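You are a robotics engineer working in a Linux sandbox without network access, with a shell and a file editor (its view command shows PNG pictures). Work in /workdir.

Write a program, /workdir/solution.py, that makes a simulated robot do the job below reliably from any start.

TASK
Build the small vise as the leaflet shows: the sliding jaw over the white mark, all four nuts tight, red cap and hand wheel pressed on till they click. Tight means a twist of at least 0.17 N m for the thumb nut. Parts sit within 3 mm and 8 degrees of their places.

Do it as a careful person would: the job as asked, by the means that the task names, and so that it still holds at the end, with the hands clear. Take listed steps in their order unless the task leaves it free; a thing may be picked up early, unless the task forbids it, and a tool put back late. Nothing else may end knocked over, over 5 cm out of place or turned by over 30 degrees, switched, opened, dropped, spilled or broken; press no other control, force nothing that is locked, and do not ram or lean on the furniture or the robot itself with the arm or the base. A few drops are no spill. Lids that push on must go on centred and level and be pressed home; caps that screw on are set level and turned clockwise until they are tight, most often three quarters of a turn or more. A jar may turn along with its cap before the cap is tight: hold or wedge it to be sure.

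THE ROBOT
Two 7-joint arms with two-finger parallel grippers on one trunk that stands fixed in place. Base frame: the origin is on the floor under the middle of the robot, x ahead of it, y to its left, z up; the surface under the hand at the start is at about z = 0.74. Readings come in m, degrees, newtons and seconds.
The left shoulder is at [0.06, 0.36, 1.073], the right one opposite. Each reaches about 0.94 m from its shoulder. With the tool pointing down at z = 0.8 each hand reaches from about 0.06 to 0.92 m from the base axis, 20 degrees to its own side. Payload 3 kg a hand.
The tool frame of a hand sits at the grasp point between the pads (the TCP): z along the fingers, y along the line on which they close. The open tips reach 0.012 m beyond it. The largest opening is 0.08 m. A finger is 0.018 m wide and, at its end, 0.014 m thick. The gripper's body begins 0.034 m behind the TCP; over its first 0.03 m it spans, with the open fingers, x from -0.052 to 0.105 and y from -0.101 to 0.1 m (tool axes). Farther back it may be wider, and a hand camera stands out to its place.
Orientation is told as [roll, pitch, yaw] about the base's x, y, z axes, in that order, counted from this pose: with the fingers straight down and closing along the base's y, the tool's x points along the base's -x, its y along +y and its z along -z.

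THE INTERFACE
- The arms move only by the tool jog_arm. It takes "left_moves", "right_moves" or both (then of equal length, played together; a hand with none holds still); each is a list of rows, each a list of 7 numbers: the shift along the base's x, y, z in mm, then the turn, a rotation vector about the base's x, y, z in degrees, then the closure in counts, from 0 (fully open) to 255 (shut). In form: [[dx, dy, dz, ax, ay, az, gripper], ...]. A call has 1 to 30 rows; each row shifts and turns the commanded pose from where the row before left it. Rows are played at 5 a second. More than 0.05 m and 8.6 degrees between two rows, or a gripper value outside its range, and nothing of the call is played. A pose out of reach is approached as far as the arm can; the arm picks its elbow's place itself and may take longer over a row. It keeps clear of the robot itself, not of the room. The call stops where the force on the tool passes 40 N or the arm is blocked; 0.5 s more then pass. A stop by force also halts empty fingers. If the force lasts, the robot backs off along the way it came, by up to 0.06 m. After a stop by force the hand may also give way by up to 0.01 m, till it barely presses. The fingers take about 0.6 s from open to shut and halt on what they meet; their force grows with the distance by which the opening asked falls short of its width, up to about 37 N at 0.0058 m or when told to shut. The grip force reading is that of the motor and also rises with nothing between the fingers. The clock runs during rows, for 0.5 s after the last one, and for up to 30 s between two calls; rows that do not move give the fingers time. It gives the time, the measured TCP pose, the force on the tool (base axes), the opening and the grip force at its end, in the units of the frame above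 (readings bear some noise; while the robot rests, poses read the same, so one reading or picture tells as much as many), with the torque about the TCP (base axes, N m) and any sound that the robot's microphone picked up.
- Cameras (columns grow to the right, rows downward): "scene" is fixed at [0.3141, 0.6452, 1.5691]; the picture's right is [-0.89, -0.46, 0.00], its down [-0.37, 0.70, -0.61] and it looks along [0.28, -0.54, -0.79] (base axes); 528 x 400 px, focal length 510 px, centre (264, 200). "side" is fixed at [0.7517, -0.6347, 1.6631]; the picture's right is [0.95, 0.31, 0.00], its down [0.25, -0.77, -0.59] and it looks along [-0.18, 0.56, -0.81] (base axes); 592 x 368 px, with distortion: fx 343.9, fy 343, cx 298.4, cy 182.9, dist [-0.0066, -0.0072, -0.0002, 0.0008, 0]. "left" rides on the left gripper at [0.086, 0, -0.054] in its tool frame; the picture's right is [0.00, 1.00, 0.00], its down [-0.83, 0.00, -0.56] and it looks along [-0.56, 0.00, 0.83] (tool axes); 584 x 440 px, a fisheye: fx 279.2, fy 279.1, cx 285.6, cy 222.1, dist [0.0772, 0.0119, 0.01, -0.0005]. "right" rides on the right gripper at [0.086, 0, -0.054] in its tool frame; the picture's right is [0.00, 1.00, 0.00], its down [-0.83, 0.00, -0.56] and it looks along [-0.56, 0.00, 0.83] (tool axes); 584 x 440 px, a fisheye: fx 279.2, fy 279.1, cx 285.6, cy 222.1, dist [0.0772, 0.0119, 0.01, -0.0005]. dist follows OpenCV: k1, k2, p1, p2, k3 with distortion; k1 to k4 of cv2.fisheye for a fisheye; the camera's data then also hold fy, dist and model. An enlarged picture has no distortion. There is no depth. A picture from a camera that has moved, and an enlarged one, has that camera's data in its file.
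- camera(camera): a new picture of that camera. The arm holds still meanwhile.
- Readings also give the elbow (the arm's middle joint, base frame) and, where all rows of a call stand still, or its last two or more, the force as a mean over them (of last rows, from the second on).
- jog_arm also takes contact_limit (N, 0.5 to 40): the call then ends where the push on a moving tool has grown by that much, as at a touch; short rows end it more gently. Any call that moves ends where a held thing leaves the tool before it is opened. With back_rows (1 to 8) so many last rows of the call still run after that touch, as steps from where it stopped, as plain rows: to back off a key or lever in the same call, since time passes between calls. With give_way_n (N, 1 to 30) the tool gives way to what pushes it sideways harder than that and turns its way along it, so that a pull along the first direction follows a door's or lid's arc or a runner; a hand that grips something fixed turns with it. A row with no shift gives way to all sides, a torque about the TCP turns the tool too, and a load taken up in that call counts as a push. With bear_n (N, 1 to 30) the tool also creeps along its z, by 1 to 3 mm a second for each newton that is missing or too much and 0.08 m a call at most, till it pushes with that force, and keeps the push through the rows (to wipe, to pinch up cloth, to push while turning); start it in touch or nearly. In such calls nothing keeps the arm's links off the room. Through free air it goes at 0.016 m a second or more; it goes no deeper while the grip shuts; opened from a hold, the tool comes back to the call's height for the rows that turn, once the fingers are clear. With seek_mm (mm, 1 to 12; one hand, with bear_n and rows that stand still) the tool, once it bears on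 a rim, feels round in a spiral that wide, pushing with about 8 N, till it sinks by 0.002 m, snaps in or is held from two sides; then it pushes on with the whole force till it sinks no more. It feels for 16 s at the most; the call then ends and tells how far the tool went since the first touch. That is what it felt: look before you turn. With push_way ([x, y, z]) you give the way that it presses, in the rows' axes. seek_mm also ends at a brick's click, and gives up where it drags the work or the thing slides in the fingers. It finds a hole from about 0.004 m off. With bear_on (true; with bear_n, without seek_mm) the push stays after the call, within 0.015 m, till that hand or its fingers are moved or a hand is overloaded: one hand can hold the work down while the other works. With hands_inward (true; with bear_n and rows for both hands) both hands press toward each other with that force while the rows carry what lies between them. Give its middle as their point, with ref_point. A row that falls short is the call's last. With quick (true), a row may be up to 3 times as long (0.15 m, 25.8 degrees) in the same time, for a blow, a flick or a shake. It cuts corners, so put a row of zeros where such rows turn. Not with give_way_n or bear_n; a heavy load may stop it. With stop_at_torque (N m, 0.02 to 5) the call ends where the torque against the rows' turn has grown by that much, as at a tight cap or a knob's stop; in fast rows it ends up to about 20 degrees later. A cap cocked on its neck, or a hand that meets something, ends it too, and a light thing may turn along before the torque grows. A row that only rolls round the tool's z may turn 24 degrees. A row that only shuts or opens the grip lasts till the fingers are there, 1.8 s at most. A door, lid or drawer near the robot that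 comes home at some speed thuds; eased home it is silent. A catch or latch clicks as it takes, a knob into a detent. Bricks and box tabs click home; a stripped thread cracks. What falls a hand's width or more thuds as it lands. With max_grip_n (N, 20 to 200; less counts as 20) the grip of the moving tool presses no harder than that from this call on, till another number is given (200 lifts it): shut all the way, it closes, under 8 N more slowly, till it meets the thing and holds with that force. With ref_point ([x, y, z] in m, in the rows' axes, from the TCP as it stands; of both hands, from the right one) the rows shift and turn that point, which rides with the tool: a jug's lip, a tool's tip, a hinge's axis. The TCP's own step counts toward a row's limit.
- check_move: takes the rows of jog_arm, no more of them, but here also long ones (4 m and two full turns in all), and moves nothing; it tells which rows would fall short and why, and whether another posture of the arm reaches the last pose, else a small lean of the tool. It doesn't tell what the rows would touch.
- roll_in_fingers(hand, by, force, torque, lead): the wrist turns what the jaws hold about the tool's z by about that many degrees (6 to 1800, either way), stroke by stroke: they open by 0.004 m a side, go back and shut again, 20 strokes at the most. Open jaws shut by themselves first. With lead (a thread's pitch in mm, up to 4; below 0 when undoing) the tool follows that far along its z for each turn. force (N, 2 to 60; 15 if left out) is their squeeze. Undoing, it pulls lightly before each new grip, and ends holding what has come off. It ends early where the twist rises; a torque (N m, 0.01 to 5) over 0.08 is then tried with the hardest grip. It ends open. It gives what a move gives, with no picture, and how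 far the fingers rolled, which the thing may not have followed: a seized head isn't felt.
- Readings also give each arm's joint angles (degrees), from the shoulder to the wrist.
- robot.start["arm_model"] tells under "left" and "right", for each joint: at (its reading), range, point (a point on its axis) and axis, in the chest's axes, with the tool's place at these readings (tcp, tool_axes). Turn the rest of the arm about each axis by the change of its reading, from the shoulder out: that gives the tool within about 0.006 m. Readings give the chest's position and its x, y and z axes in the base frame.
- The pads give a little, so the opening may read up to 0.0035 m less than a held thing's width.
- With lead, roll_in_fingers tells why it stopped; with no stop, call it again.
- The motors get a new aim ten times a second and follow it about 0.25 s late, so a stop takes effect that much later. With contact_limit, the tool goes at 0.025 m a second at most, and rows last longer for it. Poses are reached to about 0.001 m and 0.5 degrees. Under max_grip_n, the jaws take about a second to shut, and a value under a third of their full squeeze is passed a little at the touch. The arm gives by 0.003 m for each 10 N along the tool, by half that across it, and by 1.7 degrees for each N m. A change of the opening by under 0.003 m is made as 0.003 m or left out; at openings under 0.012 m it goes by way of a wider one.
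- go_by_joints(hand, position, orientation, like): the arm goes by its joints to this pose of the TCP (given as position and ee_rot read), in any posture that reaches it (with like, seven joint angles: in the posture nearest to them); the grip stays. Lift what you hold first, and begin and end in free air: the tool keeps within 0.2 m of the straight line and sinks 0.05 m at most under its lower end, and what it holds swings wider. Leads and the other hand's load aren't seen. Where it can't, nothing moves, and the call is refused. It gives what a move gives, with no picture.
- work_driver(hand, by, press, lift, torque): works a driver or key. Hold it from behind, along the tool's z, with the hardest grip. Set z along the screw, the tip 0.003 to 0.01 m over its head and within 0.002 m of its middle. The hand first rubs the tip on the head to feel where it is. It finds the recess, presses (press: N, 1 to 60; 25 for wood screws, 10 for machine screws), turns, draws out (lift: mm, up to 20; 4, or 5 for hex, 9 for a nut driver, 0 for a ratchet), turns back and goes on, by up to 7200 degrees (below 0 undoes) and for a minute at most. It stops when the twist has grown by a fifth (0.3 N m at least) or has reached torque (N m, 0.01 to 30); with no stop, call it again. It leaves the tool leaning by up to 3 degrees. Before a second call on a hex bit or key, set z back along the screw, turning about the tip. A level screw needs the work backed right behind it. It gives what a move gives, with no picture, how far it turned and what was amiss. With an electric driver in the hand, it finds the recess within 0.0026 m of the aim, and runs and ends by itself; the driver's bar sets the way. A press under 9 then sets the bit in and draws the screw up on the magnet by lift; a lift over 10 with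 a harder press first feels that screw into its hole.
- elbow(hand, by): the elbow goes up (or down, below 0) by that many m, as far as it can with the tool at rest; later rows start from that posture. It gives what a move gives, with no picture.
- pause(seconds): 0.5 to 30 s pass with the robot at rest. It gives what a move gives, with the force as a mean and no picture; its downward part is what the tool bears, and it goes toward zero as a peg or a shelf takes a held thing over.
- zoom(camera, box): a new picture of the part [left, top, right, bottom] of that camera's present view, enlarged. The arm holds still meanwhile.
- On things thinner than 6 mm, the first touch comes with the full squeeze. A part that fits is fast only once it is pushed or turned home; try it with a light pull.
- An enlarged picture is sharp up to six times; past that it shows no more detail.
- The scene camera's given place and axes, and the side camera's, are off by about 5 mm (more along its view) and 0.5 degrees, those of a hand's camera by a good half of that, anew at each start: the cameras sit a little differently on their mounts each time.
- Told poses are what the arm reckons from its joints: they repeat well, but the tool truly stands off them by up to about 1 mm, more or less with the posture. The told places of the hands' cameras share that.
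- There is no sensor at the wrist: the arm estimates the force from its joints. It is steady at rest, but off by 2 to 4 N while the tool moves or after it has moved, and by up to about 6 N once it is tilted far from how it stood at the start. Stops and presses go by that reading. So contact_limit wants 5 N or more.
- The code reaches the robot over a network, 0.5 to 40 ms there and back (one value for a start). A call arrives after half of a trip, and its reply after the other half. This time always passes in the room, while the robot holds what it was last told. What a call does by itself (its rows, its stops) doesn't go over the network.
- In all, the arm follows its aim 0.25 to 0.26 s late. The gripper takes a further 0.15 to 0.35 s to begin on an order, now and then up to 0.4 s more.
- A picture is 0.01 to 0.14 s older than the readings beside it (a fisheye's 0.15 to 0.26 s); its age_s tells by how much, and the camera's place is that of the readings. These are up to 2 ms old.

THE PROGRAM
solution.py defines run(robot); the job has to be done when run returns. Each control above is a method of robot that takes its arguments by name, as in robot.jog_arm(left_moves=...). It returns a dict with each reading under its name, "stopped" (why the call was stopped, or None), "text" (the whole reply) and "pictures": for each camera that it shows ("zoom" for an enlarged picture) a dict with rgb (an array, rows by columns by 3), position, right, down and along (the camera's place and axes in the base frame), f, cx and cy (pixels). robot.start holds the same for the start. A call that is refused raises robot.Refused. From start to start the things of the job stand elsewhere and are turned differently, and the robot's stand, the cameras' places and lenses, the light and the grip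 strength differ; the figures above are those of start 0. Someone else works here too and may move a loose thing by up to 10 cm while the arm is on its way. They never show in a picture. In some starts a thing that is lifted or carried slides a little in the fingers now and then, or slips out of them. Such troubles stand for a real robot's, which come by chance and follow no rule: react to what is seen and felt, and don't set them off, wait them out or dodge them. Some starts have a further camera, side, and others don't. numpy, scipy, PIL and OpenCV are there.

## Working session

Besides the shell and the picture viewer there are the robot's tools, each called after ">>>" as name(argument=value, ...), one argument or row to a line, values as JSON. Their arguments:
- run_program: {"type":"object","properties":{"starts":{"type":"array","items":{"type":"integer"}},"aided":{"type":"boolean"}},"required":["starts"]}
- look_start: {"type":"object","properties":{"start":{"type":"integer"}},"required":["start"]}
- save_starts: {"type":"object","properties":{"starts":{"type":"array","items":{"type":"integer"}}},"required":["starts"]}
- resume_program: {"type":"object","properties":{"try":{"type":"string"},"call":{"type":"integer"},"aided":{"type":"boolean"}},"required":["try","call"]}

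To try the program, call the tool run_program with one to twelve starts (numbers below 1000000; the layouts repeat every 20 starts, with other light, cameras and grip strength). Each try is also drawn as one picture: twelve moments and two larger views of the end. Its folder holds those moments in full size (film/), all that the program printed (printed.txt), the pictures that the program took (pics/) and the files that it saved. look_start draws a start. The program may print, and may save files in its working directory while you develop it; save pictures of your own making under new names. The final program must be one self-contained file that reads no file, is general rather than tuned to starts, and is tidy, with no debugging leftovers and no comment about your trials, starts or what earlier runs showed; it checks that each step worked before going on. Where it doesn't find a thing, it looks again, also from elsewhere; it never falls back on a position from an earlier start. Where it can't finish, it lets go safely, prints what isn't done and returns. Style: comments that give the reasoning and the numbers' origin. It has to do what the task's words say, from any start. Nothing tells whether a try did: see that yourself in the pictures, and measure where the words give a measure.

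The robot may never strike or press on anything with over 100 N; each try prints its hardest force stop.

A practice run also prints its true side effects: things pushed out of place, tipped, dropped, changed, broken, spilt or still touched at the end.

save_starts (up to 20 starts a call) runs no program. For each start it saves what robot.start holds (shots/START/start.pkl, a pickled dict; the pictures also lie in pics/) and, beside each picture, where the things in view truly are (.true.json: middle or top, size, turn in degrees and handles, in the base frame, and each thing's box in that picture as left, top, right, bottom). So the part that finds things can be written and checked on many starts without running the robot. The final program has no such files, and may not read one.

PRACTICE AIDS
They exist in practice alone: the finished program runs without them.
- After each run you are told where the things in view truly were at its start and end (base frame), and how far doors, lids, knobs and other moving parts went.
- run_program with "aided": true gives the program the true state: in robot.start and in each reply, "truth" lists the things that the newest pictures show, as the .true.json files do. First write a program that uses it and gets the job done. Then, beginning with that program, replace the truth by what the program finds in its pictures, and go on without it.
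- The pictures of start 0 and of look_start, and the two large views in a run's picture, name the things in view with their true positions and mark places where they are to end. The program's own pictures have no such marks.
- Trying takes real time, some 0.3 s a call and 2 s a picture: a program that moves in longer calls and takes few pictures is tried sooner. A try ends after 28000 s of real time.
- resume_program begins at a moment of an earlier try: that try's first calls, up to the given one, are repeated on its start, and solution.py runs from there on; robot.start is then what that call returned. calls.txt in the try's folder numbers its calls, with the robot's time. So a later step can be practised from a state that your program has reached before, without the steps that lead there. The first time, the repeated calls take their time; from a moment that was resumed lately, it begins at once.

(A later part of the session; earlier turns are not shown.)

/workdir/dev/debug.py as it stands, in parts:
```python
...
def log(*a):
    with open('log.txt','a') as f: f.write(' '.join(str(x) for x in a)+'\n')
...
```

```bash
cd /workdir
cat > tr.sh <<'E'
#!/bin/bash
# tr.sh run before : lines before each trouble
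grep -v "the force on the tool changed\|^     pic\|settled" runs/$1/log.txt | grep -B${2:-8} "^TROUBLE" | cut -c1-${3:-230}
E
chmod +x tr.sh; for s in 3 12; do echo "=== $s"; ./tr.sh 020_start$s 11; done
```

```text
=== 3
   # 237 jog_arm right hand out of reach, approached as far as the arm can: row 3 (row 3: joint 7 at its end (1 is at the shoulder); short by 0.0 m and 5.0 degrees) [-21.1, -28.5, -2.7, 142.7, -1.5, 65.6, -23.2] [88.3, 84.3, -80.5
   # 238 roll_in_fingers fingers rolled: 287.0 | strokes: 5 | stopped: the twist at the wrist rose to the torque asked for  
  rolled -0.5 n 238 pos [ 615.5 -134.5  813.6] off [0.23 0.71 0.28] [  0.6   -0.85 -64.82] F [-1.8 -2.2 -0.4] T [0.22 0.   0.1 ] gap 38.4
  twisted n 241 pos [ 615.2 -134.3  813.9] off [-0.07  0.91  0.58] [  0.02  -0.1  -68.83] F [-0.1  2.6 -0.3] T [0.05 0.09 0.28] gap 23.2
   vise [-0.07  0.81 -0.48] r[ 0.45 -0.16 -0.14] [0.55, 0.55, 0.55] z 740.2
   check [-0.63  0.72 -1.28] tilt 0.6 [0.67, 0.6, 0.68, 0.29]
STEP 6 nut call 247 real 1094 sim 859
 move right nut final cost 2.3 w 24 hold [ 0.  0. 17.] pick [ 673.78 -237.    758.14] 1 put [ 651.14 -172.87  819.32] 0
   inspect nut moved [-0.4   0.48 -2.39] axis 1.3 up 0.6 share 0.7
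 move right nut final cost 2.7 w 24 hold [ 0.  0. 17.] pick [ 673.   -237.09  756.82] 0 put [ 651.14 -172.87  819.32] 0
  gripped n 257 pos [ 673.2 -237.1  757.7] F [-0.8 -0.9  0.7] T [0.05 0.19 0.18] gap 0.0
TROUBLE nut the fingers did not close on it call 257
--
  advanced n 335 pos [ 651.1 -172.6  820.8] off [0.6  0.17 1.19] [ 0.04 -0.36  0.34] F [-1.2  0.   7.6] T [0.08 0.12 0.08] gap 23.5
   # 336 roll_in_fingers fingers rolled: 150.0 | strokes: 2 | stopped: the grip shut on nothing  
  rolled 5.3 n 336 pos [ 650.8 -171.7  817.9] off [0.08 1.01 4.71] [-0.28  0.29 30.22] F [ 0.  -0.4  1.2] T [0.06 0.09 0.08] gap 0.0
   # 338 roll_in_fingers fingers rolled: 0.0 | strokes: 0 | stopped: the jaws are shut, and hold nothing  
  rolled 5.3 n 338 pos [ 650.9 -173.   817.8] off [ 0.18 -0.29  4.61] [-0.06  0.31  0.02] F [ 0.5 -0.8  1. ] T [0.04 0.18 0.05] gap 0.0
   # 340 roll_in_fingers fingers rolled: 0.0 | strokes: 0 | stopped: the jaws are shut, and hold nothing  
  rolled 5.3 n 340 pos [ 650.6 -173.1  818.6] off [-0.12 -0.39  5.41] [-0.03 -0.36  0.02] F [-1.2 -0.2 -0.2] T [-0.02  0.01  0.04] gap 0.0
   # 342 roll_in_fingers fingers rolled: 0.0 | strokes: 0 | stopped: the jaws are shut, and hold nothing  
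  rolled 5.3 n 342 pos [ 650.7 -172.4  817.9] off [-0.02  0.31  4.71] [ 0.27 -0.08  0.02] F [ 0.1 -1.1 -0.9] T [0.14 0.13 0.02] gap 0.0
   # 344 roll_in_fingers fingers rolled: 0.0 | strokes: 0 | stopped: the jaws are shut, and hold nothing  
  rolled 5.3 n 344 pos [ 651.  -171.9  819. ] off [0.28 0.81 5.81] [-0.06  0.31  0.02] F [-0.3 -1.2  0.1] T [0.15 0.14 0.  ] gap 0.0
TROUBLE nut it does not get tight call 345
STEP 6 nut call 350 real 1243 sim 1005
SURVEY bed[695 -96 780]/0/0.79 fittings board[ 650 -335  748]/0/0.90 jaw board[630 215 748]/0/0.80 nut[ 620 -195  749]/179/0.70 cap[ 686 -426  765]/1/0.82 sliding jaw[527 205 771]/0/0.78 face[656 286 769]/1/0.77 saddle[676 147 790
TROUBLE nut no hand can take it and fit it call 402
=== 12
   # 167 roll_in_fingers fingers rolled: 303.0 | strokes: 7 | stopped: the twist at the wrist rose to the torque asked for  
  rolled -1.0 n 167 pos [560.2  -8.3 828.5] off [-0.33  1.77 -1.46] [  0.27  -0.3  -19.52] F [ 1.1  0.5 -0.7] T [ 0.    0.03 -0.13] gap 37.2
   # 170 jog_arm stopped in row 9 (right hand): the torque grew by the amount asked; the commanded pose is now the measured one  
  twisted n 170 pos [558.9  -8.7 830.2] off [-1.63  1.37  0.24] [  0.08   0.21 -21.82] F [0.8 1.4 1.3] T [-0.11 -0.14 -0.1 ] gap 23.1
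   vise [ 0.3  -0.6  -0.11] r[-0.03  0.01  0.77] [0.73, 0.72, 0.72] z 741.0
   check [-1.24 -0.25 -1.17] tilt 1.1 [0.57, 0.58, 0.43, 0.17]
STEP 4 nut call 176 real 678 sim 419
 move right nut final cost 1.0 w 24 hold [ 0.  0. 17.] pick [ 500.94 -377.64  773.49] 1 put [591.04 -50.11 835.96] 0
   inspect nut moved [ 1.72  0.41 -1.03] axis 1.1 up 0.7 share 0.68
 move right nut final cost 1.0 w 24 hold [ 0.  0. 19.] pick [ 502.39 -377.09  774.79] 0 put [591.04 -50.12 837.96] 0
  gripped n 186 pos [ 502.8 -377.3  775.4] F [-0.7  2.3 -0.2] T [-0.19 -0.11  0.05] gap 0.0
TROUBLE nut the fingers did not close on it call 186
--
  advanced n 264 pos [591.5 -50.2 838.9] off [0.24 0.09 1.54] [ 0.26 -0.13  0.27] F [-1.   2.4 -0.5] T [-0.12 -0.08 -0.04] gap 23.1
   # 265 roll_in_fingers fingers rolled: 1070.0 | strokes: 7  
  rolled 2.7 n 265 pos [591.4 -49.8 835.9] off [0.16 0.55 6.24] [   0.94    0.02 -170.57] F [ 0.5  2.5 -2.5] T [-0.24 -0.03  0.22] gap 36.4
   # 267 roll_in_fingers fingers rolled: 1070.0 | strokes: 7  
  rolled -0.2 n 267 pos [591.6 -49.3 827.6] off [ 0.36  1.05 -2.06] [  -0.24    0.23 -171.07] F [ 0.7  1.9 -0.8] T [-0.25 -0.04 -0.03] gap 37.4
   # 269 roll_in_fingers fingers rolled: 546.0 | strokes: 6 | stopped: the twist at the wrist rose to the torque asked for  
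  rolled -1.8 n 269 pos [591.9 -49.4 831.3] off [0.66 0.95 1.64] [-0.14  0.17 -4.77] F [ 0.4  3.1 -2. ] T [-0.4  -0.12  0.06] gap 38.0
   # 272 jog_arm stopped in row 10 (right hand): the torque grew by the amount asked; the commanded pose is now the measured one  
  twisted n 272 pos [590.5 -50.2 829.9] off [-0.74  0.15  0.24] [ -0.08   0.06 -25.27] F [1.1 3.5 1.6] T [-0.35 -0.12 -0.07] gap 23.1
   vise [ 0.03  0.04 -0.09] r[0.08 0.12 0.04] [0.61, 0.61, 0.61] z 740.9
   check [-1.64 -0.45 -1.79] tilt 0.8 [0.48, 0.43, 0.54, 0.21]
TROUBLE nut it does not sit in its place call 278
STEP 4 nut call 279 real 972 sim 738
SURVEY bed[509 -79 779]/0/0.67 fittings board[ 534 -329  749]/0/0.90 jaw board[517 215 748]/0/0.87 nut[ 399 -364  752]/47/0.68 cap[ 418 -426  749]/1/0.77 nut[ 669 -295  750]/46/0.56 sliding jaw[676 234 755]/1/0.70 face[417 233 769
 move left nut final cost 0.6 w 24 hold [ 0.  0. 17.] pick [590.38 -48.87 830.43] 2 put [591.37 -48.19 834.26] 0
   inspect nut moved [ 2.   -0.39 -2.74] axis 1.9 up 0.4 share 0.65
 move left nut final cost 1.0 w 24 hold [ 0.  0. 19.] pick [592.21 -49.54 829.7 ] 0 put [591.39 -48.2  836.26] 0
  gripped n 341 pos [592.2 -49.8 830.7] F [-2.8  0.4  0.2] T [-0.17 -0.32 -0.05] gap 23.1
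   # 342 jog_arm stopped in row 5 (left hand): the held thing left the tool; the commanded pose is now the measured one  
TROUBLE nut it did not come up call 342
```

```bash
cd /workdir && grep -h -B3 "joint 7" runs/020_start*/log.txt | cut -c1-330 | head -30; grep -h "untwist\|route" runs/020_start*/log.txt | cut -c1-200; for s in 3 12 2; do grep "^SURVEY" runs/020_start$s/log.txt | grep -o "SURVEY\|nut\[[^]]*\][^ ]*" | tr '\n' ' '; echo; done; grep -A22 "TROUBLE nut the fingers did not" runs/020_start3/log.txt | cut -c1-200
```

```text
  advanced n 210 pos [439.5 101.2 837.2] off [-0.44  0.31  0.57] [-0.07  0.15  0.24] F [-1.1  0.   2.5] T [ 0.06  0.14 -0.03] gap 24.1
   # 211 roll_in_fingers fingers rolled: 1050.0 | strokes: 7  
  rolled 2.8 n 211 pos [439.8 101.6 834.2] off [-0.28  0.55  5.57] [  -0.25    0.88 -150.74] F [ 0.2 -0.1  0.5] T [0.1  0.03 0.02] gap 38.6
   # 212 jog_arm right hand out of reach, approached as far as the arm can: row 4 (row 4: joint 7 at its end (1 is at the shoulder); short by 0.0 m and 7.0 degrees) [-25.0, -28.3, 0.9, 142.6, 0.5, 65.8, -24.4] [117.4, 83.7, -82.6, 110.9, 87.5, 81.1, 118.5]
   # 213 roll_in_fingers fingers rolled: 880.0 | strokes: 6  
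  rolled 0.3 n 213 pos [439.9 101.8 830.9] off [-0.18  0.75  2.27] [   0.4     1.05 -156.64] F [-1.5  0.1  0.3] T [ 0.01 -0.03 -0.02] gap 38.6
   # 214 jog_arm right hand out of reach, approached as far as the arm can: row 3 (row 3: joint 7 at its end (1 is at the shoulder); short by 0.0 m and 5.0 degrees) [-25.0, -28.3, 0.9, 142.6, 0.5, 65.8, -24.4] [118.2, 87.7, -84.4, 110.9, 90.5, 83.6, 118.6]
--
  advanced n 230 pos [560.9 -39.8 838. ] off [ 0.15 -0.12  0.42] [-0.08 -0.12  0.19] F [-0.2  0.7  0.5] T [-0.1  -0.16  0.06] gap 23.3
   # 231 roll_in_fingers fingers rolled: 1070.0 | strokes: 7  
  rolled 2.7 n 231 pos [560.8 -39.9 836.4] off [ 0.01 -0.36  7.76] [   0.13    1.22 -170.34] F [-1.3  1.1  0.5] T [-0.13 -0.27 -0.03] gap 37.2
   # 232 jog_arm right hand out of reach, approached as far as the arm can: row 4 (row 4: joint 7 at its end (1 is at the shoulder); short by 0.0 m and 8.0 degrees) [-66.0, -36.2, 36.5, 142.0, 22.1, 69.8, -43.1] [100.0, 84.9, -83.6, 111.5, 88.2, 82.6, 118.5]
   # 233 roll_in_fingers fingers rolled: 880.0 | strokes: 6  
  rolled 0.3 n 233 pos [560.8 -39.6 834.4] off [ 0.01 -0.06  5.76] [   0.58    0.59 -175.25] F [ 0.2  0.5 -0.7] T [ 0.02 -0.01  0.1 ] gap 38.2
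   # 234 jog_arm right hand out of reach, approached as far as the arm can: row 3 (row 3: joint 7 at its end (1 is at the shoulder); short by 0.0 m and 5.0 degrees) [-65.9, -36.2, 36.4, 142.1, 22.0, 69.8, -43.1] [100.7, 87.9, -85.0, 111.7, 90.7, 84.4, 118.6]
--
  advanced n 265 pos [570.   11.6 837.5] off [ 0.26 -0.03  0.37] [-0.17  0.01  0.02] F [-1.4  1.8  1.9] T [-0.08 -0.18  0.12] gap 24.0
   # 266 roll_in_fingers fingers rolled: 1050.0 | strokes: 7  
  rolled 2.8 n 266 pos [569.8  11.6 835.7] off [0.17 0.15 6.85] [   0.73   -0.05 -150.66] F [-0.5  0.5  0.1] T [ 0.11 -0.21  0.01] gap 38.2
   # 267 jog_arm right hand out of reach, approached as far as the arm can: row 4 (row 4: joint 7 at its end (1 is at the shoulder); short by 0.0 m and 8.0 degrees) [-65.6, -36.0, 36.2, 142.1, 21.8, 69.7, -42.9] [98.8, 87.6, -84.7, 103.3, 89.1, 83.8, 118.9]
   # 268 roll_in_fingers fingers rolled: 880.0 | strokes: 6  
  rolled 0.3 n 268 pos [569.8  11.4 834.9] off [ 0.17 -0.05  6.05] [   0.67   -0.49 -153.25] F [-1.4  1.6 -1.4] T [-0.05 -0.2  -0.01] gap 38.2
   # 269 jog_arm right hand out of reach, approached as far as the arm can: row 3 (row 3: joint 7 at its end (1 is at the shoulder); short by 0.0 m and 5.0 degrees) [-65.4, -36.0, 36.0, 142.1, 21.7, 69.7, -42.8] [98.9, 88.4, -85.1, 103.3, 89.5, 84.4, 118.9]
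--
  advanced n 233 pos [ 615.4 -135.3  819. ] off [ 0.42  0.23 -0.12] [-0.07  0.33  0.06] F [-0.5 -0.4  0.2] T [-0.06  0.09  0.09] gap 24.1
   # 234 roll_in_fingers fingers rolled: 1060.0 | strokes: 7  
  rolled 2.8 n 234 pos [ 616.  -134.4  817.4] off [0.73 0.81 4.08] [   0.4     0.77 -160.73] F [-0.4 -2.4  0.2] T [ 0.28  0.02 -0.01] gap 37.5
   # 235 jog_arm right hand out of reach, approached as far as the arm can: row 4 (row 4: joint 7 at its end (1 is at the shoulder); short by 0.0 m and 8.0 degrees) [-21.1, -28.5, -2.6, 142.7, -1.5, 65.6, -23.2] [87.5, 80.8, -78.8, 109.8, 85.6, 76.6, 118.8]
   # 236 roll_in_fingers fingers rolled: 880.0 | strokes: 6  
  rolled 0.3 n 236 pos [ 615.9 -134.6  814.3] off [0.63 0.61 0.98] [   0.56    0.48 -163.93] F [ 0.1 -1.1  0.1] T [0.09 0.2  0.01] gap 38.6
  untwist True : [-144.9, 46.2, 131.1, 140.7, -34.0, 76.3, 5.5]
  untwist False : [-23.4, -28.6, -0.4, 142.9, -0.2, 65.6, -23.8]
  untwist False : [-24.9, -28.4, 0.7, 142.7, 0.5, 65.9, -24.7]
  untwist False : [-24.9, -28.6, 0.8, 143.0, 0.4, 65.3, -24.2]
  untwist False : [-24.9, -28.4, 1.0, 142.7, 0.1, 65.8, -23.9]
  untwist False : [-25.1, -28.4, 1.2, 142.4, 0.3, 66.2, -24.0]
SURVEY nut[ 674 -237  749]/1/0.73 nut[ 527 -356  764]/3/0.72 nut[ 756 -301  766]/1/0.69 nut[ 618 -378  765]/2/0.68 SURVEY nut[ 773 -227  750]/1/0.73 SURVEY nut[ 620 -195  749]/179/0.70 
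SURVEY nut[ 501 -377  764]/1/0.70 nut[ 399 -364  751]/42/0.69 nut[ 549 -274  765]/2/0.66 nut[ 669 -296  750]/46/0.53 SURVEY nut[ 554 -337  764]/2/0.72 nut[ 399 -364  751]/44/0.69 nut[ 670 -296  750]/45/0.57 SURVEY nut[ 399 -364  752]/47/0.68 nut[ 669 -295  750]/46/0.56 nut[590 -49 821]/2/0.64 
SURVEY nut[ 566 -323  765]/1/0.70 nut[ 590 -278  765]/2/0.69 nut[ 444 -214  751]/46/0.65 nut[ 654 -179  754]/60/0.43 SURVEY nut[ 590 -278  765]/2/0.70 nut[ 444 -214  752]/45/0.67 nut[ 542 -270  765]/2/0.67 nut[ 654 -179  755]/58/0.42 SURVEY nut[ 641 -157  748]/179/0.73 nut[ 655 -179  753]/61/0.41 SURVEY nut[ 641 -157  749]/179/0.73 nut[ 655 -180  753]/67/0.56 SURVEY nut[ 643 -158  749]/179/0.75 SURVEY nut[ 643 -158  749]/179/0.74 
TROUBLE nut the fingers did not close on it call 257
STEP 6 nut call 262 real 1110 sim 886
SURVEY bed[694 -95 780]/0/0.79 fittings board[ 650 -334  749]/0/0.84 jaw board[630 215 748]/0/0.80 nut[ 773 -227  750]/1/0.73 cap[ 686 -425  765]/1/0.82 sliding jaw[526 205 770]/0/0.79 face[656 286 76
 move right nut final cost 0.6 w 24 hold [ 0.  0. 17.] pick [ 772.69 -227.34  759.54] 1 put [ 650.88 -171.89  819.17] 0
   inspect nut moved [ 1.43 -0.02 -4.07] axis 0.8 up 0.2 share 0.69
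     pic 26
   settled True [ 773.29 -227.83  739.8 ] r[  0.12   0.13 155.99]
 move right nut final cost 0.7 w 24 hold [ 0.  0. 17.] pick [ 773.32 -227.81  756.8 ] 0 put [ 650.88 -171.89  819.17] 0
  gripped n 324 pos [ 773.5 -228.6  757.3] F [ 0.3 -2.   1.5] T [0.23 0.11 0.04] gap 24.1
   in hand [ 0.09 -0.04 -0.29] r[0.25 0.25 0.  ] 0.72 [0.47, 0.73, 0.71]
   vise [ 0.8   0.75 -0.22] r[-0.1  -0.2  -0.15] [0.55, 0.54, 0.54] z 740.3
     pic 27
   in hand [-0.    0.01 -0.  ] r[ 0.09 -0.02 -0.  ] 0.7 [0.46, 0.69, 0.7]
   vise [ 0.16 -0.06  0.05] r[ 0.04 -0.09 -0.06] [0.6, 0.6, 0.61] z 740.3
     pic 28
  lined up n 333 pos [ 651.4 -172.5  822.5] off [0.9  0.25 0.09] [ 0.21  0.18 -0.16] F [ 0.  -1.7  0.3] T [0.19 0.16 0.02] gap 24.1
  advanced n 335 pos [ 651.1 -172.6  820.8] off [0.6  0.17 1.19] [ 0.04 -0.36  0.34] F [-1.2  0.   7.6] T [0.08 0.12 0.08] gap 23.5
   # 336 roll_in_fingers fingers rolled: 150.0 | strokes: 2 | stopped: the grip shut on nothing  
  rolled 5.3 n 336 pos [ 650.8 -171.7  817.9] off [0.08 1.01 4.71] [-0.28  0.29 30.22] F [ 0.  -0.4  1.2] T [0.06 0.09 0.08] gap 0.0
   # 338 roll_in_fingers fingers rolled: 0.0 | strokes: 0 | stopped: the jaws are shut, and hold nothing  
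  rolled 5.3 n 338 pos [ 650.9 -173.   817.8] off [ 0.18 -0.29  4.61] [-0.06  0.31  0.02] F [ 0.5 -0.8  1. ] T [0.04 0.18 0.05] gap 0.0
   # 340 roll_in_fingers fingers rolled: 0.0 | strokes: 0 | stopped: the jaws are shut, and hold nothing  
  rolled 5.3 n 340 pos [ 650.6 -173.1  818.6] off [-0.12 -0.39  5.41] [-0.03 -0.36  0.02] F [-1.2 -0.2 -0.2] T [-0.02  0.01  0.04] gap 0.0
```

```bash
cd /workdir && for s in 2 4; do echo "=== $s"; ./tr.sh 020_start$s 7 200 | grep -v SURVEY; done
```

```text
=== 2
   vise [-0.62 -0.24 -0.1 ] r[-0.09 -0.1  -0.13] [0.61, 0.61, 0.62] z 739.8
   check [ 0.44 -0.17  0.13] tilt 0.6 [0.7, 0.7, 0.71, 0.68]
STEP 3 nut call 142 real 366 sim 191
 move right nut final cost 0.6 w 24 hold [ 0.  0. 17.] pick [ 566.6  -322.69  774.39] 1 put [559.84 -39.24 834.49] 0
   inspect nut moved [ 2.03  0.48 -3.28] axis 0.8 up 0.3 share 0.66
 move right nut final cost 0.9 w 24 hold [ 0.  0. 19.] pick [ 567.56 -322.63  774.86] 0 put [559.84 -39.23 836.49] 0
  gripped n 152 pos [ 568.  -323.   774.9] F [-0.6 -0.1  2. ] T [ 0.22 -0.01  0.18] gap 0.0
TROUBLE nut the fingers did not close on it call 152
--
 move left nut final cost 9.4 w 24 hold [ 0.  0. 17.] pick [ 438.89 -212.39  756.98] 47 put [725.45 -69.07 819.5 ] 0
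  untwist False : [-24.9, -28.6, 0.8, 143.0, 0.4, 65.3, -24.2]
right_elbow: 
   inspect nut moved [-0.5   0.04 -2.19] axis 2.2 up 45.2 share 0.58
 move left nut final cost 9.5 w 24 hold [ 0.  0. 17.] pick [ 438.15 -212.25  757.  ] 47 put [725.45 -69.07 819.5 ] 0
  gripped n 297 pos [ 438.1 -212.   756.3] F [0.4 3.4 1.6] T [-0.04 -0.04 -0.16] gap 23.3
   # 299 jog_arm heard: thud | stopped in row 18 (left hand): the held thing left the tool; the commanded pose is now the measured one  
TROUBLE nut the arm was stopped on its way call 299
--
 move right nut REGRASP cost 8.6 w 24 hold [ 0.    4.5  17.79] pick [ 655.19 -171.85  762.18] 32 put [ 447.33 -141.54  758.46] 20
   inspect nut moved [ 1.52 -1.18 -3.28] axis 5.8 up 66.3 share 0.55
 move right nut REGRASP cost 11.2 w 24 hold [ 0.   -7.79 14.5 ] pick [ 655.84 -176.66  760.  ] 6 put [ 456.66 -141.78  755.79] 50
   inspect nut moved [ 0.3  -0.84 -0.08] axis 0.3 up 66.5 share 0.54
 move right nut REGRASP cost 12.4 w 24 hold [ 0.    8.46 13.08] pick [ 656.28 -179.03  759.95] 3 put [ 451.15 -141.15  760.52] 23
   inspect nut moved [ -8.1   16.22 -10.56] axis 91.6 up 86.7 share 0.39
TROUBLE nut no hand can take it and fit it call 370
--
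   check [ 0.65  0.21 -0.99] tilt 0.4 [0.66, 0.66, 0.58, 0.25]
STEP 6 nut call 478 real 1398 sim 1141
 move right nut REGRASP cost 24.0 w 24 hold [ 0.   -3.42 -4.4 ] pick [ 639.69 -160.01  760.56] 19 put [ 442.82 -132.82  758.43] 50
   inspect nut moved [ 1.25  0.08 -1.19] axis 0.9 up 178.2 share 0.43
 move right nut REGRASP cost 24.1 w 24 hold [ 0.   -3.42 -4.4 ] pick [ 640.6  -159.78  759.36] 20 put [ 442.82 -132.82  758.43] 50
  gripped n 489 pos [ 641.1 -159.5  759.2] F [-0.2 -1.3 -0.7] T [ 0.32 -0.02  0.17] gap 23.5
   # 491 jog_arm stopped in row 3 (right hand): the held thing left the tool; the commanded pose is now the measured one  
TROUBLE nut the arm was stopped on its way call 491
STEP 6 nut call 496 real 1434 sim 1185
 move left nut REGRASP cost 26.2 w 24 hold [ 0.    6.43 -2.66] pick [ 638.57 -162.23  759.05] 39 put [ 444.7  -134.7   760.66] 30
   inspect nut moved [ 1.24  0.27 -8.9 ] axis 177.3 up 1.5 share 0.71
TROUBLE nut no hand can take it and fit it call 553
STEP 6 nut call 556 real 1531 sim 1259
 move left nut REGRASP cost 26.3 w 24 hold [ 0.    6.43 -2.66] pick [ 638.5  -162.22  759.05] 39 put [ 444.7  -134.7   760.66] 30
   inspect nut moved [ 1.23  0.74 -8.72] axis 177.4 up 1.2 share 0.71
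TROUBLE nut no hand can take it and fit it call 613
=== 4
  rolled 5.1 n 260 pos [ 458.3 -115.6  817.9] off [0.05 0.13 4.66] [-0.08  0.18 -0.07] F [-0.2  1.  -1. ] T [-0.12 -0.24 -0.01] gap 0.0
   # 262 roll_in_fingers fingers rolled: 0.0 | strokes: 0 | stopped: the jaws are shut, and hold nothing  
  rolled 5.1 n 262 pos [ 458.4 -115.6  818.9] off [0.15 0.13 5.66] [-0.08  0.18 -0.07] F [-0.4  0.8 -0.3] T [-0.08 -0.23 -0.05] gap 0.0
   # 264 roll_in_fingers fingers rolled: 0.0 | strokes: 0 | stopped: the jaws are shut, and hold nothing  
  rolled 5.1 n 264 pos [ 458.2 -115.7  817.8] off [-0.05  0.03  4.56] [ 0.24 -0.55 -0.07] F [-0.8  0.8 -0.3] T [-0.09 -0.35  0.01] gap 0.0
   # 266 roll_in_fingers fingers rolled: 0.0 | strokes: 0 | stopped: the jaws are shut, and hold nothing  
  rolled 5.1 n 266 pos [ 458.3 -115.5  818.9] off [0.05 0.23 5.66] [-0.08  0.18  0.43] F [-0.8  0.3 -0.7] T [ 0.   -0.24 -0.02] gap 0.0
TROUBLE nut it does not get tight call 267
STEP 5 nut call 273 real 926 sim 753
 move left nut REGRASP cost 9.8 w 24 hold [ 0.   -7.79 14.5 ] pick [ 327.28 -322.26  760.27] 31 put [350.09 -60.09 761.  ] 13
   # 327 jog_arm left hand out of reach, approached as far as the arm can: row 4 (row 4: the arm would meet the other arm; short by 0.012 m and 0.0 degrees) [-63.6, -39.3, 132.4, 114.3, 2.6, 33.0, 79.
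TROUBLE nut the arm was stopped on its way call 327
STEP 5 nut call 329 real 1008 sim 823
 move left nut REGRASP cost 10.0 w 24 hold [ 0.   -7.79 14.5 ] pick [ 327.11 -322.41  759.96] 31 put [350.09 -60.09 761.  ] 13
   # 383 jog_arm left hand out of reach, approached as far as the arm can: row 4 (row 4: the arm would meet the other arm; short by 0.02 m and 1.0 degrees) [-59.5, -40.8, 128.4, 115.8, 7.2, 32.8, 76.5
TROUBLE nut the arm was stopped on its way call 383
```

```bash
cd /workdir && ls && wc -l src/*
```

```text
build.py
dev
mont.py
pics
runs
shots
solution.py
src
start0
tab.py
tr.sh
   13 src/00_head.py
  252 src/10_geometry.py
  145 src/20_shapes.py
  207 src/30_vision.py
  202 src/40_arm.py
  297 src/50_scene.py
  275 src/60_plan.py
  377 src/70_job.py
 1768 total
```

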